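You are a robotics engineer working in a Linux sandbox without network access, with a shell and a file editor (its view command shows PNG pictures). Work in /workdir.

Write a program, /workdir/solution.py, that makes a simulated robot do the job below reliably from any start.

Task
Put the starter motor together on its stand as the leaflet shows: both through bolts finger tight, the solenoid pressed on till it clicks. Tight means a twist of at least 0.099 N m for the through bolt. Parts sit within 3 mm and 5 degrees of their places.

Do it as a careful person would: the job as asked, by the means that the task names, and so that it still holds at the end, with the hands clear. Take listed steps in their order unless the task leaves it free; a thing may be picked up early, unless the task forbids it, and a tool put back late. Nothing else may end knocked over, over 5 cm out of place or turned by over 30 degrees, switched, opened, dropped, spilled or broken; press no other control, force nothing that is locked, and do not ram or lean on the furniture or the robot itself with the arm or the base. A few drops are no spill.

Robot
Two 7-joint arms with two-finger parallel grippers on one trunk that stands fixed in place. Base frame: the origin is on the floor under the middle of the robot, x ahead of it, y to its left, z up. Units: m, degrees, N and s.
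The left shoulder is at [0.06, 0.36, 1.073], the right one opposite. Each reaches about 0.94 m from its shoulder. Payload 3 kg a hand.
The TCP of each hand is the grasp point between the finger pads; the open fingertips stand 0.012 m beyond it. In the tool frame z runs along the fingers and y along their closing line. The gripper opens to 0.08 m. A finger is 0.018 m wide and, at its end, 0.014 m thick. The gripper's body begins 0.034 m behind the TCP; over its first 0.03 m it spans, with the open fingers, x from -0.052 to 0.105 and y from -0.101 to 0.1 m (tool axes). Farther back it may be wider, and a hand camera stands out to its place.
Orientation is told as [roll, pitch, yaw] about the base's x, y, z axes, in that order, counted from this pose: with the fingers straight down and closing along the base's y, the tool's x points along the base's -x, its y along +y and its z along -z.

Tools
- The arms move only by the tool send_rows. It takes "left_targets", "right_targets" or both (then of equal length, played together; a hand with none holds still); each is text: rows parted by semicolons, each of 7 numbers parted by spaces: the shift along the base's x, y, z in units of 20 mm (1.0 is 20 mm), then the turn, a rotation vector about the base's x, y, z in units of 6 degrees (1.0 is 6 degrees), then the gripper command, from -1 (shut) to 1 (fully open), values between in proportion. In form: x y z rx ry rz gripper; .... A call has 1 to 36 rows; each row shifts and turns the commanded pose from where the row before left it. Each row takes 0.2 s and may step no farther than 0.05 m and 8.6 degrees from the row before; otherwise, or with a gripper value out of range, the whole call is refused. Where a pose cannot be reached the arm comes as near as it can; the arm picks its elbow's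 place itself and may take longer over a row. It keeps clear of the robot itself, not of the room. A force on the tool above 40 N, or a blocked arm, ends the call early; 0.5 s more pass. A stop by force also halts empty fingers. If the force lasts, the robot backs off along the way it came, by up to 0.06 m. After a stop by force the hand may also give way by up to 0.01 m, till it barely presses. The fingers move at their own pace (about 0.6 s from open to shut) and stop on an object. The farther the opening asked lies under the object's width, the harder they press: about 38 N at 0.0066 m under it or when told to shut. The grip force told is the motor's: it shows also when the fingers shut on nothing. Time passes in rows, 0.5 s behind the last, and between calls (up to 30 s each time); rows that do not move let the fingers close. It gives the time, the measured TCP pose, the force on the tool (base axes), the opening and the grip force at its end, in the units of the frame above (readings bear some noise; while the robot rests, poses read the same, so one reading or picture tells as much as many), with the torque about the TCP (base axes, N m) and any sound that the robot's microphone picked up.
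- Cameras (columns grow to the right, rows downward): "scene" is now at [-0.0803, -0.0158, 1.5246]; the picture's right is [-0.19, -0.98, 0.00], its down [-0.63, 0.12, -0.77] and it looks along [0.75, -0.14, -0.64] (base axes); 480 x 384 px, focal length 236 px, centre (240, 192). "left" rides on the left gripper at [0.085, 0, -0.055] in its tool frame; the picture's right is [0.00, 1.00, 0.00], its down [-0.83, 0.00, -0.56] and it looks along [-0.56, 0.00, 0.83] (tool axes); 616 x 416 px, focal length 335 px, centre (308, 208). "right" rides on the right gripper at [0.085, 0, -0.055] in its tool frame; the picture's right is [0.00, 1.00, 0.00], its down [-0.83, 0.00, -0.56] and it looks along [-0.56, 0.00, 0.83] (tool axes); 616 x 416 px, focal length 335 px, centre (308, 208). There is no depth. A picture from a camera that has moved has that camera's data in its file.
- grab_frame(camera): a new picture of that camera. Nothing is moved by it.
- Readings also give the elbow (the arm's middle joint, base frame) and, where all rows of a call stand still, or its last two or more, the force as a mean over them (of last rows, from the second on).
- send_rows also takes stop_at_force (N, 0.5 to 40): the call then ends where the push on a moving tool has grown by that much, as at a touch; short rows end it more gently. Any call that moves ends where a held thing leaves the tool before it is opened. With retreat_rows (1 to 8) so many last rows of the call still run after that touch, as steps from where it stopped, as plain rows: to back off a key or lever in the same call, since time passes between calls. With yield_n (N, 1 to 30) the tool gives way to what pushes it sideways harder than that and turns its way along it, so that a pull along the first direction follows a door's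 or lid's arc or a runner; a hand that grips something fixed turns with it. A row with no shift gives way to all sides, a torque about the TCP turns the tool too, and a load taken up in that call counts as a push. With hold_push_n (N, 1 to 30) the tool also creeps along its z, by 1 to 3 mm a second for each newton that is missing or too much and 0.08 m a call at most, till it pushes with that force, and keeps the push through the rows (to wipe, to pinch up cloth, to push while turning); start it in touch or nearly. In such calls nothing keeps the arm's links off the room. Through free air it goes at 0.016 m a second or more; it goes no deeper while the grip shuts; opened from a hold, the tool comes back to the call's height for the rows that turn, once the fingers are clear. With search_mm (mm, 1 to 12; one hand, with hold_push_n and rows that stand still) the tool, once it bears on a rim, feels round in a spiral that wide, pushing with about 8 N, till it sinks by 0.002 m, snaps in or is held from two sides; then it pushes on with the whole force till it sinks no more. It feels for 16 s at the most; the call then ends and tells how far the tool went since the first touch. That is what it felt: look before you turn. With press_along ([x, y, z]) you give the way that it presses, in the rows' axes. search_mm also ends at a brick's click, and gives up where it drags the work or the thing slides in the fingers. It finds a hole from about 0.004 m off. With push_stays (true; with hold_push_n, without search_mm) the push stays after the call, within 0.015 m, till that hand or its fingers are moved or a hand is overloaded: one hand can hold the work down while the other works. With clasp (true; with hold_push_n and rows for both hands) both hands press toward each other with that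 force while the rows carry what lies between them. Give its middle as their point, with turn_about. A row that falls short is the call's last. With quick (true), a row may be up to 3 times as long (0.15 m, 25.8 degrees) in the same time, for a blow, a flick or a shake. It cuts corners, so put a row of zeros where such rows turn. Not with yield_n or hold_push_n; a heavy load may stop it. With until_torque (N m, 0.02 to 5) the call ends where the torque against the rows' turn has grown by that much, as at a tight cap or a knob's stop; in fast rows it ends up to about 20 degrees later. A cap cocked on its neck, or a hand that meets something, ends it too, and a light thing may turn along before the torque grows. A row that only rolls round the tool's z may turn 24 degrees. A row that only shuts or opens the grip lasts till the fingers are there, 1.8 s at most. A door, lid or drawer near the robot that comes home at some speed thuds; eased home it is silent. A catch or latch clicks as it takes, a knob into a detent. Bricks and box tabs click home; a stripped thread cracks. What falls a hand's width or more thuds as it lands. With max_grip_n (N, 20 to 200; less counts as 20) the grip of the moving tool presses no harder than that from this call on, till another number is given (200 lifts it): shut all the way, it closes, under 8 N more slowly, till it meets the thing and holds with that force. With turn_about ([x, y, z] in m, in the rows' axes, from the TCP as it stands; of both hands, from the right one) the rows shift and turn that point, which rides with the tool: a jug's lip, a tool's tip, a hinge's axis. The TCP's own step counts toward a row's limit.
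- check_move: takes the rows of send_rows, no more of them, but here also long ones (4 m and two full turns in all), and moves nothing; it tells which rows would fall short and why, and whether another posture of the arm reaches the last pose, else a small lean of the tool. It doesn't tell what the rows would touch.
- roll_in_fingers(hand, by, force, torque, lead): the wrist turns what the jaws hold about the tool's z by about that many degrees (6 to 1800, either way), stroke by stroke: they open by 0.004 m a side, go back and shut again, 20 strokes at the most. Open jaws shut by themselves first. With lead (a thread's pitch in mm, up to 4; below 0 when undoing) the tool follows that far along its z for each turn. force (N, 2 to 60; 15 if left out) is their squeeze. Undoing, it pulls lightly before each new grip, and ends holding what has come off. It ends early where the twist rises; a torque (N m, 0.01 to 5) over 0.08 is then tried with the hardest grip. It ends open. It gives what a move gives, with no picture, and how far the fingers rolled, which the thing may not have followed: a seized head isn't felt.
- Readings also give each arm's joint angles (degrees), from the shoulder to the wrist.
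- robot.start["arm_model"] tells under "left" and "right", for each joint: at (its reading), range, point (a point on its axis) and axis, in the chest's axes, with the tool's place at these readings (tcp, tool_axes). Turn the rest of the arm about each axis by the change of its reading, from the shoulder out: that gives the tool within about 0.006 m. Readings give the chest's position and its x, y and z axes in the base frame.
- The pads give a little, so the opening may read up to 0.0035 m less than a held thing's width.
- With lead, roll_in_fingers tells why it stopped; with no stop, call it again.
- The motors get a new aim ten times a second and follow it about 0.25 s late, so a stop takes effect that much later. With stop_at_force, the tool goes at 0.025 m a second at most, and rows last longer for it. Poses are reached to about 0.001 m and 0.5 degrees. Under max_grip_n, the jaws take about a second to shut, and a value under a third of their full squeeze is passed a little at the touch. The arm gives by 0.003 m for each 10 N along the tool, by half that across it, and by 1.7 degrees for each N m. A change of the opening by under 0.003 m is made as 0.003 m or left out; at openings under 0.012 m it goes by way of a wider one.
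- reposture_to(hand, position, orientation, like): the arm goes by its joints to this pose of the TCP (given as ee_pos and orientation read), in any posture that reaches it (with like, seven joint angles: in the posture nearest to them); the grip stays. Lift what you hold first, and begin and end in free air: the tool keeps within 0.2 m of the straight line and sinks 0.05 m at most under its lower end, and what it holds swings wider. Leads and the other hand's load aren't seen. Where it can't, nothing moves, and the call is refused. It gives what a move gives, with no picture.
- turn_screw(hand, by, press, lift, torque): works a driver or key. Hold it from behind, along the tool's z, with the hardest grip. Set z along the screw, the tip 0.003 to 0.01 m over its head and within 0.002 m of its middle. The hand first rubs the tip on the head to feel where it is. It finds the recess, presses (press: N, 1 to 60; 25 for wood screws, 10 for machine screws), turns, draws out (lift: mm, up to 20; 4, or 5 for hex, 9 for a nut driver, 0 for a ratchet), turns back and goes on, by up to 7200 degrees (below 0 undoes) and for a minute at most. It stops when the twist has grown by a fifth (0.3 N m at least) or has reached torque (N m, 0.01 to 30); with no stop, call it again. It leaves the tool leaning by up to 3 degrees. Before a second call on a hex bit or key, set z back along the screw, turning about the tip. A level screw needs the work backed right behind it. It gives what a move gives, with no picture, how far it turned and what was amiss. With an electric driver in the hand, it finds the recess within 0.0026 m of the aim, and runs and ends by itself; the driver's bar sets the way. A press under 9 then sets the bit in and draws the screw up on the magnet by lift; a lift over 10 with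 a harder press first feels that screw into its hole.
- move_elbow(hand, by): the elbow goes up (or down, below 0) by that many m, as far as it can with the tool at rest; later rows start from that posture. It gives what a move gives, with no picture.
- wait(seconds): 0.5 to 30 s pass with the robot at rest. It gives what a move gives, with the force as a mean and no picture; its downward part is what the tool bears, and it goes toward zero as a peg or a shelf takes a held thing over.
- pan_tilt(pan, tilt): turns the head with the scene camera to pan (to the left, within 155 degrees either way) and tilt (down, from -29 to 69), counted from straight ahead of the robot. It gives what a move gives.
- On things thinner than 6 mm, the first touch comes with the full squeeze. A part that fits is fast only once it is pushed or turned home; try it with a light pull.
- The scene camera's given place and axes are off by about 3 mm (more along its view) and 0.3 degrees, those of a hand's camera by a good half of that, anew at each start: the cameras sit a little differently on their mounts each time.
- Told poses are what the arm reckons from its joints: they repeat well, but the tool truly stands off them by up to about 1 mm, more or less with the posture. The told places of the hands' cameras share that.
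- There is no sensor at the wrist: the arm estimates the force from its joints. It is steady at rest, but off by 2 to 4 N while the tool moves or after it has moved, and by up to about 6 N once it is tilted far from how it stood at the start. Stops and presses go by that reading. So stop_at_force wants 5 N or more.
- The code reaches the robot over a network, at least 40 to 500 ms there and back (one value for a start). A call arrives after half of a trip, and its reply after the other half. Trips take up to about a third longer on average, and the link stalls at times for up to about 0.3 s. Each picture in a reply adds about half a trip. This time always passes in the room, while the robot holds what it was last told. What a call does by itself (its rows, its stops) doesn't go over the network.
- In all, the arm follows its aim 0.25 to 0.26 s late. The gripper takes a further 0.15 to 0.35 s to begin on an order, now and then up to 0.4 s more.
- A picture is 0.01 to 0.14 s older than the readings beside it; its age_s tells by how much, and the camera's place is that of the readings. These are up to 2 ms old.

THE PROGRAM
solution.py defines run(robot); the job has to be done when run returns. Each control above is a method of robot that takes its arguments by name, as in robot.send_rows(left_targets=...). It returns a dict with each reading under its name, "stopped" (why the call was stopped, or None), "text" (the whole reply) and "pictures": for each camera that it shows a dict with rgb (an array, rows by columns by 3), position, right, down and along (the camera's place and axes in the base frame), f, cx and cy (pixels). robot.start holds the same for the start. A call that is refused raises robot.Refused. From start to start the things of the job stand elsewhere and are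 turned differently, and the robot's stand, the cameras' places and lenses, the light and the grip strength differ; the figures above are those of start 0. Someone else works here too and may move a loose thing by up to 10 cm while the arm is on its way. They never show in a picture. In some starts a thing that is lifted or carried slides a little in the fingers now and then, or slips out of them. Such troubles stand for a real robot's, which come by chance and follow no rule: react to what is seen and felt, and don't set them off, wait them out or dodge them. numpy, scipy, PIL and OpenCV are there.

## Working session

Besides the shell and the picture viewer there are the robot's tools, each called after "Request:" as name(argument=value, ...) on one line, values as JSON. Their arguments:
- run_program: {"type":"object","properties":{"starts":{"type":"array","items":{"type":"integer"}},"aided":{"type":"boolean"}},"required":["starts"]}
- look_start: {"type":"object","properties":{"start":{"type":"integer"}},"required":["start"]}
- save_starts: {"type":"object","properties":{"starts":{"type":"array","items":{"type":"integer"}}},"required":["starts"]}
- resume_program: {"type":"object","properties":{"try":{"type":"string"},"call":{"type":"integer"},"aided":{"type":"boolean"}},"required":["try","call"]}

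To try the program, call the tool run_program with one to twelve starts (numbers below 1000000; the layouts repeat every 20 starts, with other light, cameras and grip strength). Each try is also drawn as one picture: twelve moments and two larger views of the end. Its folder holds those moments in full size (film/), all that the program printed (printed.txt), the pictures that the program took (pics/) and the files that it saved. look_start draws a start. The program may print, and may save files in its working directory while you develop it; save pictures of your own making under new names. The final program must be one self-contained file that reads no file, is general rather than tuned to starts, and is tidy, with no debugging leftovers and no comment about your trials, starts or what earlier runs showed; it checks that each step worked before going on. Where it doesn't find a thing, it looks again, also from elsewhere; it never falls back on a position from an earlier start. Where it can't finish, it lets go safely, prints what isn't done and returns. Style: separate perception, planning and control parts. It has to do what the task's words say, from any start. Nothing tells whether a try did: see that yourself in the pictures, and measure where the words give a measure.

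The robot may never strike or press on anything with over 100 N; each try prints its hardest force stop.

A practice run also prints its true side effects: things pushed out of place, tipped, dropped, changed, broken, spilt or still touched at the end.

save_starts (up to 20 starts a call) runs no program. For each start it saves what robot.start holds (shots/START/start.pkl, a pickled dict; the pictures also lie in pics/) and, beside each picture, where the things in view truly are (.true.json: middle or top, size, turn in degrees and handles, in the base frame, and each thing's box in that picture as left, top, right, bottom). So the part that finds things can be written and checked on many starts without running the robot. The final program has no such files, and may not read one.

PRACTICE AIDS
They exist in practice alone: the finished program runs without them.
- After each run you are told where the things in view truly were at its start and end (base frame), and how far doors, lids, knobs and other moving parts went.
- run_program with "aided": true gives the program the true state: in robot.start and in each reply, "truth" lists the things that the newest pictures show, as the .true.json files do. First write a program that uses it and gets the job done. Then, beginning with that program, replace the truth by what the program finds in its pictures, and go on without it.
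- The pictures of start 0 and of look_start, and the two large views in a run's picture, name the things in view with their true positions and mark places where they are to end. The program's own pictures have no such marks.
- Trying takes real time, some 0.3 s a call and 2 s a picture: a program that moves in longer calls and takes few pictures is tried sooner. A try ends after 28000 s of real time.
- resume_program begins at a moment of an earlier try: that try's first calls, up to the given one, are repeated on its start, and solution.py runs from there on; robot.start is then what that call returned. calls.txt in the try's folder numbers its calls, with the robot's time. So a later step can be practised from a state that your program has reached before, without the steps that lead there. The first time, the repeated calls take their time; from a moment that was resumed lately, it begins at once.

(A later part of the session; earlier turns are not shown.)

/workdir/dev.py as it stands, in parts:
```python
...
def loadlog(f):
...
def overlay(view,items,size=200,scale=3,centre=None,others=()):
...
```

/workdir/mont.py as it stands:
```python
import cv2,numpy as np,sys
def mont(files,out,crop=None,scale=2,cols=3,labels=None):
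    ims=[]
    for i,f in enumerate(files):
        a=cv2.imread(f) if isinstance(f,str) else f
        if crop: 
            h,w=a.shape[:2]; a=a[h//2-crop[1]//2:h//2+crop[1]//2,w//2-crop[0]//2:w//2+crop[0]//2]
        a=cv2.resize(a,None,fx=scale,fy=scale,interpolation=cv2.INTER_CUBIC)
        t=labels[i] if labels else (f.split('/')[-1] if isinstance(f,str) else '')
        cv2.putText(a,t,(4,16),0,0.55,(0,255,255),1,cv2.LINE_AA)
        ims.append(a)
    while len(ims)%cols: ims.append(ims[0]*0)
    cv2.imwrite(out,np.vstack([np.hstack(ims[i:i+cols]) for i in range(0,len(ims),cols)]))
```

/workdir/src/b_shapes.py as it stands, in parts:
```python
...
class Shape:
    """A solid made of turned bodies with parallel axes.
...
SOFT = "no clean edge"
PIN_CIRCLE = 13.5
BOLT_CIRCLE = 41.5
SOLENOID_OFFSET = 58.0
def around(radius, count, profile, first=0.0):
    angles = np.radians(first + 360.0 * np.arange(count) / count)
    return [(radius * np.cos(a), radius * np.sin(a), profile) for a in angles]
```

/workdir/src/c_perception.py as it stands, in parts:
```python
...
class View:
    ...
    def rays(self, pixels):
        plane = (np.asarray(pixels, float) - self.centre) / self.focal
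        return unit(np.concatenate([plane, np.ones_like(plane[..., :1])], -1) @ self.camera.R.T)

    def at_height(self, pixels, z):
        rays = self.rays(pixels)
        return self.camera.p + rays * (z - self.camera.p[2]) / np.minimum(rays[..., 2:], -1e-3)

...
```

```bash
cd /workdir; cat src/a_geometry.py src/b_shapes.py src/b_tparts.py
```

```text
"""Assembles the starter motor on its stand, in the order of the leaflet.

The file has five parts: geometry, part models, perception, planning and
control, followed by the job that ties them together. Lengths are in metres
and angles in degrees, except that the part drawings are in millimetres.
"""
from dataclasses import dataclass

import cv2
import numpy as np
from scipy.spatial.transform import Rotation

# =============================================================================
# Geometry
# =============================================================================

MM = 0.001
UP = np.array([0.0, 0.0, 1.0])
TOOL_DOWN = np.diag([-1.0, 1.0, -1.0])


def rotation(vector):
    """Rotation matrix of a rotation vector given in degrees."""
    return Rotation.from_rotvec(np.asarray(vector, float), degrees=True).as_matrix()


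def rotation_vector(matrix):
    return Rotation.from_matrix(matrix).as_rotvec(degrees=True)


def about_z(angle):
    return rotation(UP * angle)


def unit(vector):
    return vector / np.maximum(np.linalg.norm(vector, axis=-1, keepdims=True), 1e-12)


def wrap(angle, period=360.0):
    return (angle + period / 2) % period - period / 2


def bearing(vector):
    return float(np.degrees(np.arctan2(vector[1], vector[0])))


def flat_distance(a, b):
    return float(np.hypot(a[0] - b[0], a[1] - b[1]))


def tool_attitude(heading, lean):
    """Tool axes with the camera looking toward `heading` and the fingers leaning that way."""
    return about_z(heading) @ rotation([0.0, -lean, 0.0]) @ TOOL_DOWN


class Pose:
    """A rigid placement: origin `p` and axes `R`."""

    def __init__(self, p=(0.0, 0.0, 0.0), R=None):
        self.p = np.array(p, float)
        self.R = np.eye(3) if R is None else np.array(R, float)

    def __matmul__(self, other):
        return Pose(self.apply(other.p), self.R @ other.R)

    def inverse(self):
        return Pose(-self.p @ self.R, self.R.T)

    def apply(self, points):
        return np.asarray(points) @ self.R.T + self.p

    def local(self, points):
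        return (np.asarray(points) - self.p) @ self.R

    def shifted(self, offset):
        return Pose(self.p + offset, self.R)

    def raised(self, height):
        return self.shifted(UP * height)

    @property
    def yaw(self):
        return bearing([self.R[0, 0] + self.R[1, 1], self.R[1, 0] - self.R[0, 1]])

    @property
    def tilt(self):
        return float(np.degrees(np.arccos(np.clip(self.R[2, 2], -1.0, 1.0))))


def upright(p, yaw=0.0):
    return Pose(p, about_z(yaw))


# =============================================================================
# Part models
# =============================================================================

class Shape:
    """A solid made of turned bodies with parallel axes.

    Each body is (x, y, profile) in mm. A profile lists (radius, height) from
    the bottom, up the outside and down the bore; a corner with a third entry
    is one that does not show as a clean edge.
    """

    def __init__(self, *bodies):
        faces, rims = [], []
        for x, y, profile in bodies:
            for a, b in zip(profile, profile[1:] + profile[:1]):
                if a[0] > 0 or b[0] > 0:
                    faces.append((x, y, a[0], a[1], b[0], b[1] + (0.02 if a[1] == b[1] else 0.0)))
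                if a[0] > 0 and len(a) == 2:
                    rims.append((x, y, a[0], a[1]))
        self.bodies = bodies
        self.faces, self.rims = MM * np.array(faces), MM * np.array(rims)
        self.height = float(self.faces[:, 3].max())
        self.radius = float((np.hypot(self.faces[:, 0], self.faces[:, 1]) + self.faces[:, 2]).max())
        self.middle = UP * (self.height + self.faces[:, 3].min()) / 2

    def edges(self, eye, spacing):
        """Points and tangents along all rims and along the outlines seen from `eye`."""
        points, tangents = [], []
        for x, y, radius, z in self.rims:
            angles = np.linspace(0, 2 * np.pi, max(6, int(2 * np.pi * radius / spacing)), endpoint=False)
            cos, sin, zero = np.cos(angles), np.sin(angles), 0 * angles
            points.append(np.stack([x + radius * cos, y + radius * sin, z + zero], -1))
            tangents.append(np.stack([-sin, cos, zero], -1))
        for x, y, r0, z0, r1, z1 in self.faces[self.faces[:, 5] - self.faces[:, 3] > 2.9 * MM]:
            ratio = (r0 + (r1 - r0) * (eye[2] - z0) / (z1 - z0)) / max(np.hypot(eye[0] - x, eye[1] - y), MM)
            if abs(ratio) < 1:
                foreshortening = np.linalg.norm(unit(eye - [x, y, z0])[:2])
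                count = max(1, int((z1 - z0) * foreshortening / spacing))
                share = (np.arange(count)[:, None] + 0.5) / count
                for side in (-1, 1):
                    angle = np.arctan2(eye[1] - y, eye[0] - x) + side * np.arccos(ratio)
                    outward = np.array([np.cos(angle), np.sin(angle), 0.0])
                    low, high = [x, y, z0] + r0 * outward, [x, y, z1] + r1 * outward
                    points.append(low + share * (high - low))
                    tangents.append(np.tile(unit(high - low), (count, 1)))
        return np.concatenate(points), np.concatenate(tangents)

    def hits(self, starts, directions):
        """Distance along each ray to each face; infinite where the ray misses it."""
        x, y, r0, z0, r1, z1 = self.faces.T
        slope = (r1 - r0) / (z1 - z0)
        px, py, pz = starts[:, :1] - x, starts[:, 1:2] - y, starts[:, 2:] - z0
        dx, dy, dz = directions[:, :1], directions[:, 1:2], directions[:, 2:]
        radius = r0 + slope * pz
        a = dx * dx + dy * dy - (slope * dz) ** 2
        b = px * dx + py * dy - radius * slope * dz
        square = b * b - a * (px * px + py * py - radius * radius)
        root = np.sqrt(np.maximum(square, 0.0))
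        nearest = np.full(square.shape, np.inf)
        for sign in (-1, 1):
            t = (sign * root - b) / np.where(np.abs(a) < 1e-12, 1e-12, a)
            share = (pz + t * dz) / (z1 - z0)
            valid = (square > 0) & (t > 0.5 * MM) & (share >= 0) & (share <= 1)
            nearest = np.where(valid, np.minimum(t, nearest), nearest)
        return nearest

    def hides(self, points, eye):
        """Which points the solid hides from `eye`."""
        return np.isfinite(self.hits(points, unit(eye - points))).any(-1)


SOFT = "no clean edge"
PIN_CIRCLE = 13.5
BOLT_CIRCLE = 41.5
SOLENOID_OFFSET = 58.0


def around(radius, count, profile, first=0.0):
    angles = np.radians(first + 360.0 * np.arange(count) / count)
    return [(radius * np.cos(a), radius * np.sin(a), profile) for a in angles]


HOUSING = Shape(
    (0, 0, [(33.9, -30, SOFT), (33.9, 4), (32, 4), (30.7, 2.3), (30.7, 0),
            (23, 0), (20.7, -2.8), (20.7, -30, SOFT)]),
    (0, SOLENOID_OFFSET, [(26, -34, SOFT), (26, 4), (24, 4), (22.7, 2.3), (22.7, 0), (6.2, 0), (4.5, -2.6),
                          (4.5, -34, SOFT)]),
    *around(BOLT_CIRCLE, 2, [(8.5, -34, SOFT), (8.5, 4), (5.7, 4), (3.2, 1.6), (3.2, -34, SOFT)]))

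PINION = Shape((0, 0, [(12, 0, SOFT), (12, 14, SOFT), (18, 14, SOFT), (20, 17), (20, 32.3), (18.3, 34), (13, 34), (13, 46),
                       (8.6, 46), (6.5, 44), (6.5, 0, SOFT)]))

RING = Shape((0, 0, [(30, 1), (30, 24.5), (22, 24.5, SOFT), (22, 4.5, SOFT), (8, 4.5), (6.5, 3.3), (6.5, 0)]))

CARRIER = Shape((0, 0, [(0, 0), (6, 0, SOFT), (6, 73, SOFT), (21, 73), (21, 77), (0, 77)]),
                *around(PIN_CIRCLE, 3, [(0, 77), (2.7, 77), (2.7, 88, SOFT), (1.5, 91), (0, 91)]))

PLANET = Shape((0, 0, [(8.7, 0), (8.7, 13), (3, 13), (3, 0, SOFT)]))

GEAR_COVER = Shape((0, 0, [(33.5, 0), (33.5, 10), (31.8, 10), (30.4, 8.5), (30.4, 7), (11, 7), (11, 19), (8.5, 19), (6.5, 17),
                           (6.5, 0, SOFT)]))

ARMATURE = Shape((0, 0, [(0, 0), (5.5, 0, SOFT), (5.5, 28, SOFT), (17, 28, SOFT), (21, 36, SOFT), (23, 37.5), (23, 70), (21, 70, SOFT),
                         (16, 78, SOFT), (12.7, 78), (12.7, 94), (4.5, 94), (4.5, 103.5), (3, 106), (0, 106)]))

YOKE = Shape((0, 0, [(30, 1), (30, 68), (27, 68), (27, 0, SOFT)]))

BRUSH_HOLDER = Shape((0, 0, [(26, 0, SOFT), (26, 4, SOFT), (30, 4), (30, 7), (23, 7), (23, 16), (13.5, 16), (13.5, 0, SOFT)]))

END_COVER = Shape((0, 0, [(0, 0), (30, 0), (30, 20), (11, 20), (11, 28.5), (9.5, 30), (0, 30)]),
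                  *around(BOLT_CIRCLE, 2, [(8.5, 9), (8.5, 23), (5.3, 23), (3.2, 21.3), (3.2, 10, SOFT)]))

BOLT = Shape((0, 0, [(0, 0), (2.5, 0, SOFT), (2.5, 123, SOFT), (8, 123), (8, 125), (7, 125, SOFT), (7, 135), (0, 135)]))

PLUNGER = Shape((0, 0, [(0, 0), (3.5, 0, SOFT), (3.5, 15, SOFT), (10, 15), (10, 47), (7.5, 50), (0, 50)]))

SOLENOID = Shape((0, 0, [(0, 0), (22, 1), (22, 49), (21, 49, SOFT), (21, 59.5), (18, 63), (0, 63)]),
                 *around(11, 2, [(0, 63), (5.6, 63, SOFT), (5.6, 66), (3.8, 66, SOFT), (3.8, 74), (0, 74)]))
```

```bash
cd /workdir; cat src/c_perception.py src/e_control.py; cat dev.py; cat body.py
```

```text
# =============================================================================
# Perception
# =============================================================================

CAMERA = Pose([0.085, 0.0, -0.055],
              np.array([[0.0, 1.0, 0.0], [-0.8269, 0.0, -0.56236], [-0.56236, 0.0, 0.8269]]).T)

# Straight edges of one finger pad in the tool frame (y counted from the jaw's
# face), each with the sign of the brightness step across it.
PAD_EDGES = MM * np.array([[[9.0, -0.32, 9.09], [9.0, 8.70, 9.29]],
                           [[9.0, 9.12, 7.14], [9.0, 9.18, -4.37]],
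                           [[-9.0, 1.51, -5.33], [-9.0, 7.62, -5.50]],
                           [[4.89, 8.87, -5.0], [-7.15, 8.88, -5.0]]])
PAD_EDGE_SIGNS = np.array([-1.0, -1.0, 1.0, -1.0])

# Boxes (low and high corner) that cover one finger, in the same frame.
FINGER_BOXES = MM * np.array([[[-10.0, -0.5, -6.5], [10.0, 15.5, 13.0]],
                              [[-11.0, 7.0, -15.0], [11.0, 23.0, -4.0]],
                              [[-12.0, 12.0, -36.0], [12.0, 29.0, -13.0]]])


def sample(image, pixels, method=cv2.INTER_LINEAR):
    """Values of an image at an array of (column, row) positions."""
    grid = pixels.reshape(-1, pixels.shape[-2], 2).astype(np.float32)
    values = cv2.remap(image, grid, None, method, borderMode=cv2.BORDER_REPLICATE)
    return values.reshape(pixels.shape[:-1] + image.shape[2:])


def peak(profiles, offsets, weights=1.0):
    """Sub-sample position and height of the highest point of each profile."""
    index = (profiles * weights)[..., 1:-1].argmax(-1)[..., None] + 1
    before, top, after = (np.take_along_axis(profiles, index + i, -1)[..., 0] for i in (-1, 0, 1))
    shift = 0.5 * (before - after) / np.minimum(before - 2 * top + after, -1e-6)
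    return offsets[index[..., 0]] + np.clip(shift, -1, 1) * (offsets[1] - offsets[0]), top


class View:
    """A picture with the pose of its camera and, for a hand camera, of the hand."""

    def __init__(self, picture, camera, tool=None, opening=None):
        self.rgb = np.asarray(picture["rgb"], np.float32)
        self.focal = picture["f"]
        self.centre = np.array([picture["cx"], picture["cy"]]) - 0.5
        self.size = np.array(self.rgb.shape[1::-1])
        self.camera, self.tool, self.opening = camera, tool, opening
        self.tone = cv2.GaussianBlur(np.sqrt(self.rgb + 20.0), (0, 0), 0.6)
        self.slope = [cv2.Sobel(self.tone, cv2.CV_32F, dx, 1 - dx, ksize=3) / 8 for dx in (1, 0)]

    def project(self, points):
        local = self.camera.local(points)
        return local[..., :2] / np.maximum(local[..., 2:], 1e-3) * self.focal + self.centre

    def rays(self, pixels):
        plane = (np.asarray(pixels, float) - self.centre) / self.focal
        return unit(np.concatenate([plane, np.ones_like(plane[..., :1])], -1) @ self.camera.R.T)

    def at_height(self, pixels, z):
        rays = self.rays(pixels)
        return self.camera.p + rays * (z - self.camera.p[2]) / np.minimum(rays[..., 2:], -1e-3)

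    def normals(self, points, tangents):
        """Picture positions of edge points and the unit normals of the edges there."""
        pixels = self.project(points)
        along = unit(self.project(points + 1e-4 * tangents) - pixels)
        return pixels, np.stack([-along[..., 1], along[..., 0]], -1)

    def shows(self, points, margin=3.0):
        """Which points lie inside the picture and are not behind a finger."""
        pixels = self.project(points)
        seen = ((pixels > margin) & (pixels < self.size - 1 - margin)).all(-1)
        if self.tool is None:
            return seen
        for side in (1.0, -1.0):
            mirror, jaw = np.array([1.0, side, 1.0]), np.array([0.0, self.opening / 2, 0.0])
            eye = self.tool.local(self.camera.p) * mirror - jaw
            sight = self.tool.local(points) * mirror - jaw - eye
            sight = np.where(np.abs(sight) < 1e-9, 1e-9, sight)
            for low, high in FINGER_BOXES:
                a, b = (low - eye) / sight, (high - eye) / sight
                enter, leave = np.minimum(a, b).max(-1), np.maximum(a, b).min(-1)
                seen &= (enter > leave) | (enter > 1.0)
        return seen


def calibrate_mount(picture, opening):
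    """Where a hand camera really sits on its hand, from the open pads in its picture.

    Returns the shift (m, tool frame), the roll (degrees) and the remaining misfit (px).
    """
    grey = cv2.GaussianBlur(np.asarray(picture["rgb"], np.float32).mean(-1), (0, 0), 0.6)
    share = np.linspace(0, 1, 14)[:, None]
    points = PAD_EDGES[:, None, 0] * (1 - share) + PAD_EDGES[:, None, 1] * share + [0, opening / 2, 0]
    tangents = np.broadcast_to((PAD_EDGES[:, 1] - PAD_EDGES[:, 0])[:, None], points.shape)
    points, tangents = (np.stack([a, a * [1, -1, 1]]) for a in (points, unit(tangents)))
    signs = np.outer([1.0, -1.0], PAD_EDGE_SIGNS)[..., None]
    view = View(picture, CAMERA)

    def outline(mount):
        view.camera = mounted_camera(mount[:3] * MM, mount[3])
        return view.normals(points, tangents)

    mount = np.zeros(4)
    for span in (14.0, 6.0, 2.5, 2.0):
        pixels, normals = outline(mount)
        offsets = np.arange(-span - 0.5, span + 0.51, 0.25)
        across = sample(grey, pixels[..., None, :] + normals[..., None, :] * offsets[:, None],
                        cv2.INTER_CUBIC).mean(2)
        gaps, contrast = peak((across[..., 4:] - across[..., :-4]) * signs, offsets[2:-2])
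        jacobian = np.stack([((outline(mount + 0.01 * step)[0] - pixels) * normals).sum(-1).mean(2).ravel() / 0.01
                             for step in np.eye(4)], -1)
        trust = np.clip(contrast.ravel() / 15, 0.02, 1.0) ** 2
        weights = trust
        for _ in range(5):
            change = np.linalg.solve(jacobian.T @ (jacobian * weights[:, None]) + np.diag([0.01, 0.01, 0.01, 0.1]),
                                     jacobian.T @ (weights * gaps.ravel()))
            misfit = gaps.ravel() - jacobian @ change
            weights = trust / (1 + (4 * misfit / span) ** 2)
        mount += change
    return mount[:3] * MM, mount[3], float(np.sqrt(np.mean(misfit ** 2)))


def mounted_camera(shift, roll):
    return Pose(CAMERA.p + shift, CAMERA.R @ about_z(roll))


@dataclass
class Fit:
    """A measured pose, with the share of the shape's edges that were found where it puts them."""
    pose: Pose
    support: float
    points: int
    spread: np.ndarray


def visible_edges(shape, pose, view, others=(), spacing=2.5):
    """Edge points and tangents (base frame) of a placed shape that the view can see."""
    eye = pose.local(view.camera.p)
    points, tangents = shape.edges(eye, spacing * np.linalg.norm(eye - shape.middle) / view.focal)
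    points, tangents = pose.apply(points), tangents @ pose.R.T
    keep = view.shows(points)
    for blocker, place in ((shape, pose), *others):
        keep[keep] = ~blocker.hides(place.local(points[keep]), place.local(view.camera.p))
    return points[keep], tangents[keep]


def edge_strength(view, pixels, normals):
    """How clearly an edge with the given normal runs through each pixel, from 0 to 1."""
    dx, dy = (sample(slope, pixels) for slope in view.slope)
    nx, ny = normals[..., :1], normals[..., 1:]
    across = ((dx * nx + dy * ny) ** 2).sum(-1)
    along = ((dy * nx - dx * ny) ** 2).sum(-1)
    return np.sqrt(across / (across + 12 * along + 0.15))


def slide_shape(shape, pose, views, shifts, others=()):
    """Mean edge strength of the shape after each of the given shifts."""
    total, count = np.zeros(len(shifts)), 0
    for view in views:
        points, tangents = visible_edges(shape, pose, view, others, spacing=4.0)
        if len(points):
            normals = view.normals(points, tangents)[1]
            total += edge_strength(view, view.project(points + shifts[:, None]), normals).sum(1)
            count += len(points)
    return total / max(count, 1)


def grid(*axes):
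    """All sums of multiples of the axes; each is given as (direction, reach, step)."""
    shifts = np.zeros((1, 3))
    for direction, reach, step in axes:
        count = int(np.ceil(reach / step))
        line = np.arange(-count, count + 1)[:, None] * step * np.asarray(direction)
        shifts = (shifts[:, None] + line).reshape(-1, 3)
    return shifts


def refine(shape, pose, views, slack, others=(), axes=np.eye(3), prior=None, pivot=None,
           spans=(3.0, 2.0, 1.5, 1.5)):
    """Fits a shape's edges to the pictures.

    `slack` tells how far the pose may plausibly lie from `prior`: three shifts
    (mm) and three turns (degrees, about `pivot`), along the columns of `axes`.
    """
    prior = prior or pose
    pivot = shape.middle if pivot is None else pivot
    stiffness = np.diag(1 / np.maximum(slack, 1e-3) ** 2)
    for span in spans:
        centre = pose.apply(pivot)
        rows, gaps, strengths = [], [], []
        for view in views:
            points, tangents = visible_edges(shape, pose, view, others)
            if not len(points):
                continue
            pixels, normals = view.normals(points, tangents)
            offsets = np.arange(-span - 1.0, span + 1.01, 0.5)
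            line = pixels[:, None] + normals[:, None] * offsets[:, None]
            tone = sum(sample(view.tone, line + side * normals[:, None, ::-1] * [-1, 1], cv2.INTER_CUBIC)
                       for side in (-1.0, 0.0, 1.0)) / 3
            step = np.linalg.norm(tone[:, 2:] - tone[:, :-2], axis=-1)
            crest = np.pad((step[:, 1:-1] >= step[:, :-2]) & (step[:, 1:-1] >= step[:, 2:]), ((0, 0), (1, 1)))
            gap, height = peak(step, offsets[1:-1], crest * np.exp(-(offsets[1:-1] / span) ** 2))
            motions = [MM * axis + 0 * points for axis in axes.T]
            motions += [np.radians(1.0) * np.cross(axis, points - centre) for axis in axes.T]
            rows.append(np.stack([((view.project(points + 0.01 * motion) - pixels) * normals).sum(-1) / 0.01
                                  for motion in motions], -1))
            gaps.append(gap)
            strengths.append(crest.any(1) * height ** 2 / (height ** 2 + 0.15))
        if not rows:
            return Fit(pose, 0.0, 0, np.asarray(slack, float))
        jacobian, gap, strength = (np.concatenate(a) for a in (rows, gaps, strengths))
        strayed = np.concatenate([(centre - prior.apply(pivot)) / MM @ axes,
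                                  rotation_vector(pose.R @ prior.R.T) @ axes])
        misfit = gap
        for scale in np.linspace(span / 2, span / 3.5, 4):
            weights = strength / (1 + (misfit / scale) ** 2) ** 2
            information = jacobian.T @ (jacobian * weights[:, None]) + stiffness
            change = np.linalg.solve(information, jacobian.T @ (weights * gap) - stiffness @ strayed)
            misfit = gap - jacobian @ change
        turn = rotation(axes @ change[3:])
        pose = Pose(centre + MM * axes @ change[:3] + turn @ (pose.p - centre), turn @ pose.R)
    support = float(np.mean(strength * (np.abs(misfit) < 0.8)))
    return Fit(pose, support, len(gap), np.sqrt(np.diag(np.linalg.inv(information))))


# =============================================================================
# Control
# =============================================================================

FULL_OPENING = 0.08
MAX_ROWS = 36


class Link:
    """The robot and its newest readings."""

    def __init__(self, robot):
        self.robot = robot
        self.readings = robot.start

    def call(self, control, **arguments):
        self.readings = getattr(self.robot, control)(**arguments)
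        return self.readings


class Hand:
    """One arm with its gripper and its camera."""

    def __init__(self, link, side):
        self.link, self.side = link, side
        model = link.readings["arm_model"][side]
        self.shoulder = np.add(model["point"][0], link.readings["chest position"])
        self.aim = self.pose
        self.jaws = self.opening
        self.mount = (np.zeros(3), 0.0)
        self.camera_offsets = []
        self.told_tool(link.readings["pictures"][side])

    def reading(self, name):
        return self.link.readings[f"{self.side}_{name}"]

    @property
    def pose(self):
        turn = Rotation.from_euler("xyz", self.reading("orientation"), degrees=True).as_matrix()
        return Pose(self.reading("ee_pos"), turn @ TOOL_DOWN)

    @property
    def opening(self):
        return self.reading("grip_width")

    @property
    def force(self):
        return np.array(self.reading("wrist_force"))

    def told_tool(self, picture):
        """The tool's pose at the time of a picture; the arm may have crept since its last reading."""
        axes = Rotation.from_matrix(np.array([picture[k] for k in ("right", "down", "along")]).T).as_matrix()
        tool = Pose(picture["position"], axes) @ CAMERA.inverse()
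        self.camera_offsets.append(tool.p - self.pose.p)
        return tool.shifted(-np.median(self.camera_offsets[-15:], axis=0))

    def picture(self):
        return self.link.robot.grab_frame(camera=self.side)["pictures"][self.side]

    def look(self, picture=None):
        picture = picture or self.picture()
        tool = self.told_tool(picture)
        return View(picture, tool @ mounted_camera(*self.mount), tool, self.opening)

    def rows_to(self, start, goal, step, turn_step):
        shift, turn = goal.p - start.p, rotation_vector(goal.R @ start.R.T)
        count = int(np.ceil(max(np.linalg.norm(shift) / step, np.linalg.norm(turn) / turn_step, 1)))
        return [np.concatenate([shift / 0.02, turn / 6.0]) / count] * count

    def text(self, rows):
        grip = np.clip(2 * self.jaws / FULL_OPENING - 1, -1, 1)
        return "; ".join(" ".join(f"{value:.4f}" for value in (*row, grip)) for row in rows)

    def send(self, rows, **options):
        """Plays the rows; returns why they were stopped, or None."""
        for first in range(0, len(rows), MAX_ROWS):
            batch = rows[first:first + MAX_ROWS]
            start = self.aim
            stopped = self.link.call("send_rows", **{f"{self.side}_targets": self.text(batch)}, **options)["stopped"]
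            for row in batch:
                self.aim = Pose(self.aim.p + 0.02 * row[:3], rotation(6.0 * row[3:]) @ self.aim.R)
            if stopped and "on the row's line" in stopped:
                line = unit(self.aim.p - start.p)
                self.aim = Pose(start.p + line * ((self.pose.p - start.p) @ line), self.aim.R)
            elif stopped:
                self.aim = self.pose
            if stopped:
                return stopped
        return None

    def move(self, *goals, step=0.04, turn_step=8.0, settle=0, **options):
        """Moves the tool through the poses on straight lines; returns why it was stopped, or None."""
        rows = []
        for start, goal in zip((self.aim,) + goals, goals):
            rows += self.rows_to(start, goal, step, turn_step)
        return self.send(rows + [np.zeros(6)] * settle, **options)

    def set_jaws(self, opening, rows=2):
        self.jaws = opening
        return self.send([np.zeros(6)] * rows)
import glob,pickle,sys
for f in sorted(glob.glob('/workdir/src/[a-e]_*.py')): exec(compile(open(f).read(),f,'exec'))
from mont import mont
def loadlog(f):
    log,T=pickle.load(open(f,'rb')); M={}
    for side in('left','right'):
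        r=[calibrate_mount(e['pic'],e['opening']) for e in log if e['side']==side]
        a=np.array([[*x[0]*1e3,x[1],x[2]] for x in r]); g=a[:,4]<0.3
        M[side]=(np.median(a[g,:3],0)*MM,np.median(a[g,3])); 
        if '-v' in sys.argv: print(side,g.sum(),len(g),np.median(a[g],0).round(2),a[g].std(0).round(2))
    for e in log:
        tool=Pose(*e['tool']); e['view']=View(e['pic'],tool@mounted_camera(*M[e['side']]),tool,e['opening'])
    return log,T
def overlay(view,items,size=200,scale=3,centre=None,others=()):
    c=view.project(items[0][1].apply(items[0][0].middle)) if centre is None else centre
    M=np.array([[scale,0,-(c[0]-size/2)*scale],[0,scale,-(c[1]-size/2)*scale]])
    im=cv2.warpAffine((255*(view.rgb/255)**0.7).astype('u1')[...,::-1].copy(),M,(int(size*scale),)*2,flags=cv2.INTER_CUBIC)
    for sh,po in items:
        P,_=visible_edges(sh,po,view,others,spacing=4)
        for u in view.project(P)@M[:,:2].T+M[:,2]: cv2.circle(im,tuple((u*16).astype(int).tolist()),14,(0,255,0),-1,cv2.LINE_AA,4)
    return im[::-1,::-1].copy()
import pickle
def lookpose(target,dist,heading,lean):
    R=tool_attitude(heading,lean); return Pose(np.array(target)-R@(CAMERA.R[:,2]*dist+CAMERA.p),R)
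def save(h,name,log):
    pic=h.picture(); v=h.look(pic)
    log.append(dict(name=name,side=h.side,pic=pic,tool=(v.tool.p,v.tool.R),opening=h.opening,err=np.linalg.norm(h.pose.p-h.aim.p)))
    print(name,((h.pose.p-h.aim.p)*1e3).round(1),rotation_vector(h.pose.R@h.aim.R.T).round(1),h.reading('joint angles'))
    if log[-1]['err']>.02: h.aim=h.pose
_call=Link.call
def call(self,control,**a):
    r=_call(self,control,**a)
    ex=[l for l in r['text'].split('\n') if l.split(':')[0] not in self.robot.start and 'joints allow' not in l and 'mean force' not in l]
    if ex: print('   TEXT',ex, r['stopped'])
    return r
Link.call=call
def run(robot):
    link=Link(robot); L,R=Hand(link,'left'),Hand(link,'right'); log=[]
    T={}
    def note(r):
        for t in r.get('truth',[]): T[(t['name'],tuple(t['centre']))]=t
    note(robot.start)
    for h,y in ((L,0.12),(R,-0.32)):
        h.move(Pose([0.56,y,1.02],TOOL_DOWN),settle=2); save(h,'over',log); note(robot.wait(seconds=.5))
    def tour(h,name,t,dist,views):
        az=bearing(np.array(t)-h.shoulder)
        for da,lean in views:
            P=lookpose(t,dist,az+da,lean); z=max(P.p[2]+.03,0.95)
            h.move(Pose([*h.aim.p[:2],z],h.aim.R),Pose([*P.p[:2],z],P.R),P,settle=2); save(h,name,log)
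    get=lambda n:[t for (k,c),t in T.items() if k==n]
    R.move(Pose([0.5,-0.45,1.05],TOOL_DOWN))
    for n,d,vs in (('ring gear',.15,[(0,-15),(60,10),(-50,15)]),('pinion drive',.16,[(0,-15),(60,15),(-50,25)]),('gear cover',.15,[(0,-15),(50,15),(-30,25)]),('brush holder',.15,[(0,0),(40,15),(-20,25)])):
        t=get(n)[0]; tour(L,n,[*t['centre'][:2],t['foot_top_z'][1]-.005],d,vs)
    tour(L,'armature',[.86,.14,.83],.16,[(0,5),(30,20),(-20,35)]); tour(L,'planet carrier',[.86,.06,.82],.15,[(0,12),(25,25),(-10,35)])
    tour(L,'housing',[.77,-.13,.83],.17,[(0,15),(20,30),(-25,25)])
    L.move(L.aim.raised(.06),Pose([0.5,0.35,1.05],TOOL_DOWN))
    tour(R,'housing',[.77,-.135,.83],.16,[(0,-10),(-50,10),(50,0),(80,20)])
    t=get('planet gear')[0]; tour(R,'planet gear',t['centre'],.16,[(0,-15),(50,10)])
    for n,d,vs in (('field yoke',.16,[(0,-15),(60,20),(-50,15)]),('end cover',.17,[(0,-15),(60,10),(-50,15)]),('solenoid',.16,[(0,-20),(70,20),(-50,25)])):
        t=get(n)[0]; tour(R,n,[*t['centre'][:2],t['foot_top_z'][1]-.01],d,vs)
    tour(R,'solenoid plunger',[.86,-.305,.79],.17,[(-20,5),(-50,15)]); tour(R,'through bolt',[.855,-.36,.87],.15,[(0,10),(-35,25),(35,20)])
    pickle.dump((log,list(T.values())),open('log.pkl','wb'))
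```

View /workdir/start0/pics/000_scene.png

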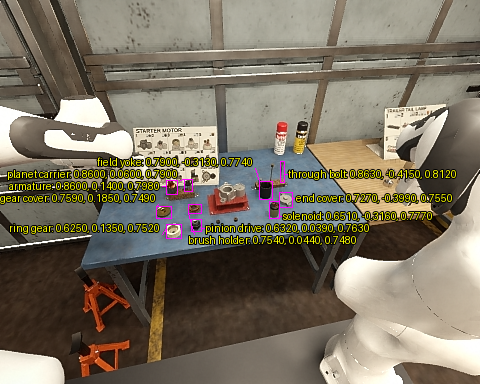

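```bash
cd /workdir; cat mont.py fitparts.py; ls v; ls shots/0 shots/0/pics; python3 -c "
import json
for t in json.load(open('shots/0/pics/000_scene.true.json')) if isinstance(json.load(open('shots/0/pics/000_scene.true.json')),list) else json.load(open('shots/0/pics/000_scene.true.json')).items(): print(t)
" | head -60
```

```text
import cv2,numpy as np,sys
def mont(files,out,crop=None,scale=2,cols=3,labels=None):
    ims=[]
    for i,f in enumerate(files):
        a=cv2.imread(f) if isinstance(f,str) else f
        if crop: 
            h,w=a.shape[:2]; a=a[h//2-crop[1]//2:h//2+crop[1]//2,w//2-crop[0]//2:w//2+crop[0]//2]
        a=cv2.resize(a,None,fx=scale,fy=scale,interpolation=cv2.INTER_CUBIC)
        t=labels[i] if labels else (f.split('/')[-1] if isinstance(f,str) else '')
        cv2.putText(a,t,(4,16),0,0.55,(0,255,255),1,cv2.LINE_AA)
        ims.append(a)
    while len(ims)%cols: ims.append(ims[0]*0)
    cv2.imwrite(out,np.vstack([np.hstack(ims[i:i+cols]) for i in range(0,len(ims),cols)]))
exec(open('dev.py').read()); exec(open('rimfit.py').read())
S={'housing':HOUSING,'pinion drive':PINION,'ring gear':RING,'planet carrier':CARRIER,'planet gear':PLANET,'gear cover':GEAR_COVER,'armature':ARMATURE,'field yoke':YOKE,'brush holder':BRUSH_HOLDER,'end cover':END_COVER,'through bolt':BOLT,'solenoid plunger':PLUNGER,'solenoid':SOLENOID}
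logs=[loadlog(f) for f in('runs/011_start1/log.pkl','runs/010_start8/log.pkl')]
def groups(n):
    for log,T in logs:
        for side in('left','right'):
            vs=[e['view'] for e in log if e['name']==n and e['side']==side and e['err']<.02]
            if not vs: continue
            if n=='housing': P=upright([.77,-.12,.827],180)
            else:
                c=vs[0].at_height(vs[0].centre,.8 if n in('through bolt',) else .75)
                t=min((t for t in T if t['name']==n),key=lambda t:flat_distance(t['centre'],c))
                P=upright([*t['centre'][:2],t['foot_top_z'][0]],t['yaw']+(0 if n=='planet carrier' and 0 else 90))
                if n=='through bolt': P=Pose([.8605,-.36,.745],rotation([0,-3,0]))
            yield vs,P
def rimscan(sh,fits,others=()):
    """best (r,z) of each rim over all groups"""
    out=[]; seen=set()
    for x,y,r,z in sh.rims:
        key=(round(np.hypot(x,y),5),r,z)
        if key in seen: continue
        seen.add(key); same=[q for q in sh.rims if (round(np.hypot(q[0],q[1]),5),q[2],q[3])==key]
        D=grid(([1,0,0],2*MM,.1*MM),([0,1,0],3*MM,.15*MM))[:,:2]; tot=np.zeros(len(D)); n=0
        for vs,P in fits:
            for v in vs:
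              for x,y,r,z in same:
                a=np.linspace(0,6.283,60); rad=np.stack([np.cos(a),np.sin(a),0*a],-1); p=P.apply([x,y,z]+r*rad)
                k=v.shows(p)&~sh.hides(P.local(p),P.local(v.camera.p))
                for o,op in others: k&=~o.hides(op.local(p),op.local(v.camera.p))
                if k.sum()<3: continue
                p=p[k]; rad=rad[k]@P.R.T; nn=v.normals(p,np.cross(P.R[:,2],rad))[1]
                u=v.project(p+D[:,:1,None]*rad+D[:,1:,None]*P.R[:,2])
                g=np.linalg.norm(sample(v.slope[0],u)*nn[:,:1]+sample(v.slope[1],u)*nn[:,1:],axis=-1); tot+=np.sqrt(g).sum(1); n+=k.sum()
        if not n: out.append('(%.1f,%.1f hidden)'%(r*1e3,z*1e3)); continue
        tot/=n; i=(tot*(1-.04*((D/MM)**2).sum(1)/2)).argmax()
        near=np.abs(D-D[i]).max(1)<.31*MM; i=np.where(near,tot,0).argmax()
        out.append('(%.1f,%.1f>%.1f,%.1f:%.2f)'%(r*1e3,z*1e3,(r+D[i,0])*1e3,(z+D[i,1])*1e3,tot[i]))
    return out
if __name__=='__main__':
  ims=[];lab=[]
  for n in [a for a in sys.argv[1:] if a!='-v'] or S:
    n=[k for k in S if k==n or k.replace(' ','_')==n][0]; sh=S[n]; fits=[]
    for vs,P in groups(n):
        Q=P
        if n=='housing':
            sft=grid(([1,0,0],.003,.0005),([0,1,0],.004,.0005)); Q=P.shifted(sft[slide_shape(sh,P,vs,sft).argmax()])
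        tl=3 if n=='through bolt' else .5 if n in('armature','planet carrier') else 0
        f=refine(sh,Q,vs,np.array([3,3,.3,tl,tl,5]),spans=(3,3,2,1.5,1.5)); fits.append((vs,f.pose))
        print(n,((f.pose.p-P.p)*1e3).round(1),rotation_vector(f.pose.R@P.R.T).round(1),'sup %.2f'%f.support)
    print('   ',*rimfit(sh,fits))
    for v in fits[0][0][:3]:
        ims.append(overlay(v,[(sh,fits[0][1])],*{'housing':(300,1.7),'planet gear':(85,6),'armature':(255,2)}.get(n,(170,3)))); lab.append(n)
  mont(ims,'v/a.png',None,1,3,lab)
a.png
b.png
scenes0.png
scenes1.png
shots/0:
pics
start.pkl

shots/0/pics:
000_left.json
000_left.png
000_left.true.json
000_right.json
000_right.png
000_right.true.json
000_scene.json
000_scene.png
000_scene.true.json
('time_s', 0.0)
('things', [{'name': 'pinion drive', 'centre': [0.632, 0.039, 0.763], 'size': [0.04, 0.04, 0.046], 'yaw': -73.0, 'tilt': 0, 'foot_top_z': [0.74, 0.786], 'box': [191, 219, 201, 231]}, {'name': 'ring gear', 'centre': [0.625, 0.135, 0.752], 'size': [0.06, 0.06, 0.024], 'yaw': -65.0, 'tilt': 0, 'foot_top_z': [0.74, 0.765], 'box': [166, 224, 181, 238]}, {'name': 'planet carrier', 'centre': [0.86, 0.06, 0.79], 'size': [0.042, 0.042, 0.091], 'yaw': -90.0, 'tilt': 0, 'foot_top_z': [0.745, 0.836], 'box': [184, 179, 192, 191]}, {'name': 'planet gear', 'centre': [0.647, -0.058, 0.746], 'size': [0.017, 0.017, 0.013], 'yaw': -114.0, 'tilt': 0, 'foot_top_z': [0.74, 0.753]}, {'name': 'planet gear', 'centre': [0.646, -0.137, 0.746], 'size': [0.017, 0.017, 0.013], 'yaw': -81.0, 'tilt': 0, 'foot_top_z': [0.74, 0.753]}, {'name': 'gear cover', 'centre': [0.759, 0.185, 0.749], 'size': [0.067, 0.067, 0.019], 'yaw': -62.0, 'tilt': 0, 'foot_top_z': [0.74, 0.759], 'box': [156, 206, 171, 218]}, {'name': 'armature', 'centre': [0.86, 0.14, 0.798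], 'size': [0.046, 0.046, 0.106], 'yaw': -90.0, 'tilt': 0, 'foot_top_z': [0.745, 0.851], 'box': [166, 180, 177, 194]}, {'name': 'field yoke', 'centre': [0.79, -0.313, 0.774], 'size': [0.06, 0.06, 0.068], 'yaw': -78.0, 'tilt': 0, 'foot_top_z': [0.74, 0.808], 'box': [259, 181, 272, 199]}, {'name': 'brush holder', 'centre': [0.754, 0.044, 0.748], 'size': [0.06, 0.06, 0.016], 'yaw': -117.0, 'tilt': 0, 'foot_top_z': [0.74, 0.756], 'box': [188, 204, 201, 213]}, {'name': 'end cover', 'centre': [0.727, -0.399, 0.755], 'size': [0.06, 0.099, 0.03], 'yaw': -88.0, 'tilt': 0, 'foot_top_z': [0.74, 0.77], 'box': [279, 192, 292, 207]}, {'name': 'through bolt', 'centre': [0.857, -0.36, 0.812], 'size': [0.016, 0.016, 0.135], 'yaw': -90.0, 'tilt': 3, 'foot_top_z': [0.745, 0.88]}, {'name': 'through bolt', 'centre': [0.863, -0.415, 0.812], 'size': [0.016, 0.016, 0.135], 'yaw': -90.0, 'tilt': 3, 'foot_top_z': [0.745, 0.88], 'box': [280, 161, 284, 182]}, {'name': 'solenoid', 'centre': [0.651, -0.316, 0.777], 'size': [0.044, 0.044, 0.074], 'yaw': -65.0, 'tilt': 0, 'foot_top_z': [0.74, 0.814], 'box': [269, 201, 279, 218]}])
```

```bash
cd /workdir; python3 - <<'E'
s=open('src/b_shapes.py').read()
s=s.replace('PIN_CIRCLE = 13.5','PIN_CIRCLE = 14.25').replace('BOLT_CIRCLE = 41.5','BOLT_CIRCLE = 41.0')
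open('src/b_shapes.py','w').write(s)
open('src/b_tparts.py','w').write('''

HOUSING = Shape(
    (0, 0, [(34, -30, SOFT), (34, 4), (31.7, 4), (30.5, 2.5), (30.5, -0.9), (22.9, -0.9), (20.8, -2.9),
            (20.8, -30, SOFT)]),
    (0, SOLENOID_OFFSET, [(26, -34, SOFT), (26, 4), (23.7, 4), (22.5, 2.5), (22.5, -1), (6, -1), (4.5, -2.6),
                          (4.5, -34, SOFT)]),
    *around(BOLT_CIRCLE, 2, [(8.5, -34, SOFT), (8.5, 4), (5.5, 4), (3.1, 1.8), (3.1, -34, SOFT)]))

PINION = Shape((0, 0, [(12, 0, SOFT), (12, 14, SOFT), (18, 14, SOFT), (19.8, 17.5), (19.8, 32.2), (18.3, 34), (13, 34),
                       (13, 46), (8.7, 46), (6.4, 44), (6.4, 0, SOFT)]))

RING = Shape((0, 0, [(30, 1), (30, 24.5), (22, 24.5, SOFT), (22, 4.8, SOFT), (8.2, 4.8), (6.5, 3.4), (6.5, 0)]))

CARRIER = Shape((0, 0, [(0, 0), (6, 0, SOFT), (6, 73, SOFT), (20.75, 73), (20.75, 77), (0, 77)]),
                *around(PIN_CIRCLE, 3, [(0, 77), (2.75, 77), (2.75, 88, SOFT), (1.3, 91), (0, 91)]))

PLANET = Shape((0, 0, [(8.8, 0), (8.8, 13), (3.05, 13), (3.05, 0, SOFT)]))

GEAR_COVER = Shape((0, 0, [(33.5, 0), (33.5, 10.3), (31.7, 10.3), (30.5, 8.6), (30.5, 6.5), (11, 6.5), (11, 18.5),
                           (8, 18.5), (6.3, 16.6), (6.3, 0, SOFT)]))

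ARMATURE = Shape((0, 0, [(0, 0), (5.5, 0, SOFT), (5.5, 28, SOFT), (17, 28, SOFT), (21, 36, SOFT), (22.9, 38), (22.9, 70),
                         (21, 70, SOFT), (16, 77.5, SOFT), (12.7, 77.5), (12.7, 94), (4.5, 94), (4.5, 103.2),
                         (2.9, 105.5), (0, 105.5)]))

YOKE = Shape((0, 0, [(30, 1.6), (30, 67.6), (26.8, 68.2), (26.8, 0, SOFT)]))

BRUSH_HOLDER = Shape((0, 0, [(26, 0, SOFT), (26, 4, SOFT), (30, 4), (30, 7), (23, 7), (23, 16), (13.5, 16),
                             (13.5, 0, SOFT)]))

END_COVER = Shape((0, 0, [(0, 0), (30, 0), (30, 20), (11, 20), (11, 28.7), (9, 30.5), (0, 30.5)]),
                  *around(BOLT_CIRCLE, 2, [(8.5, 7), (8.5, 23), (4.9, 23), (3.3, 21.3), (3.3, 7, SOFT)]))

BOLT = Shape((0, 0, [(0, 0), (2.5, 0, SOFT), (2.5, 124.4, SOFT), (7.9, 124.4), (7.9, 126), (7, 126, SOFT), (7, 135.3),
                     (0, 135.3)]))

PLUNGER = Shape((0, 0, [(0, 0), (3.5, 0, SOFT), (3.5, 15, SOFT), (10, 15), (10, 47.5), (8, 49.7), (0, 49.7)]))

SOLENOID = Shape((0, 0, [(0, 0), (21.8, 1.5), (21.8, 49), (20.9, 49, SOFT), (20.9, 59.4), (18, 63), (0, 63)]),
                 *around(11, 2, [(0, 63), (5.6, 63, SOFT), (5.6, 66), (3.7, 66, SOFT), (3.7, 74.4), (0, 74.4)]))
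''')
E
cat > t1.py <<'E'
exec(open('dev.py').read())
log,T=loadlog('runs/011_start1/log.pkl')
ims=[];lab=[]
for e in log:
    if e['name']=='over': ims.append(e['view'].rgb.astype('u1')[::-1,::-1,::-1].copy()); lab.append(e['side'])
log2,T=loadlog('runs/010_start8/log.pkl')
for e in log2:
    if e['name']=='over': ims.append(e['view'].rgb.astype('u1')[::-1,::-1,::-1].copy()); lab.append(e['side'])
mont(ims,'v/a.png',None,1.3,2,lab)
E
python3 t1.py
```

```text
(no output)
```

View /workdir/v/a.png

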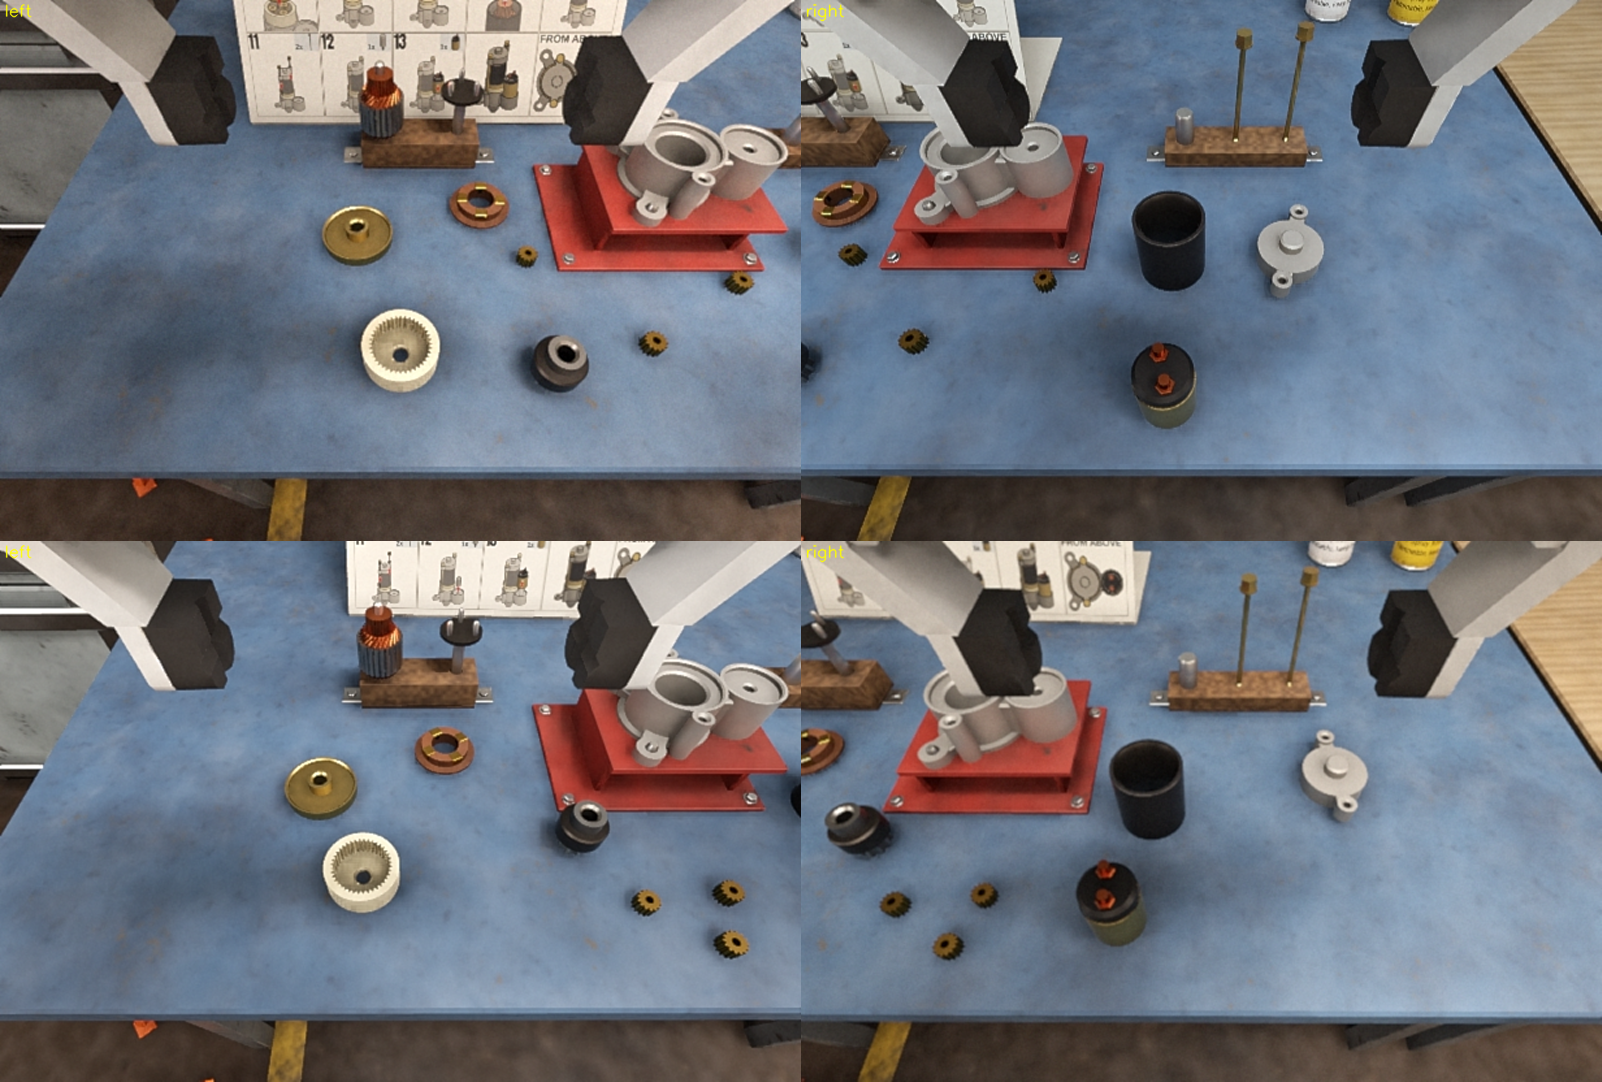

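```bash
cd /workdir; cat > t1.py <<'E'
exec(open('dev.py').read())
log,T=loadlog('runs/011_start1/log.pkl')
L,R=[e['view'] for e in log if e['name']=='over']
def px(u,v,off=0): return np.array([615-(u-off)/1.3,415-v/1.3])
def tri(a,b):
    A=np.zeros((3,3));B=np.zeros(3)
    for v,u in((L,a),(R,b)):
        d=v.rays(u);M=np.eye(3)-np.outer(d,d);A+=M;B+=M@v.camera.p
    return np.linalg.solve(A,B).round(4)
print('base near left',tri(px(558,269),px(881,267,801)),'near right',tri(px(763,269),px(1087,267,801)))
print('top near left',tri(px(607,230),px(895,228,801)),'near right',tri(px(786,231),px(1080,228,801)))
print('base far left',L.at_height(px(533,165),.745),'far right',R.at_height(px(1104,165,801),.745), 'top far right',R.at_height(px(1087,137,801),.787))
print('rack L',L.at_height(px(361,168),.74),L.at_height(px(479,168),.74),L.at_height(px(360,143),.775),L.at_height(px(474,119),.775))
print('rack R',R.at_height(px(1167,167,801),.74),R.at_height(px(1308,167,801),.74),R.at_height(px(1166,153,801),.76),R.at_height(px(1302,127,801),.76))
ims=[];lab=[]
for n,sh in(('brush holder',BRUSH_HOLDER),('through bolt',BOLT)):
  for e in log:
    if e['name']==n:
        v=e['view']; ims.append(overlay(v,[],170,3,v.centre)); lab.append(n)
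mont(ims,'v/a.png',None,1,3,lab)
E
python3 t1.py
```

```text
base near left [ 0.701  -0.0253  0.7431] near right [ 0.7021 -0.2158  0.7412]
top near left [ 0.7133 -0.0576  0.7845] near right [ 0.7163 -0.216   0.78  ]
base far left [ 0.83420349 -0.02443134  0.745     ] far right [ 0.83852003 -0.21518759  0.745     ] top far right [ 0.83330663 -0.20637456  0.787     ]
rack L [0.83532993 0.16352311 0.74      ] [0.83504417 0.03357556 0.74      ] [0.83459814 0.16185217 0.775     ] [0.87337069 0.04029063 0.775     ]
rack R [ 0.84072094 -0.28410101  0.74      ] [ 0.84050855 -0.44085734  0.74      ] [ 0.84054117 -0.28435079  0.76      ] [ 0.883821   -0.43603038  0.76      ]
```

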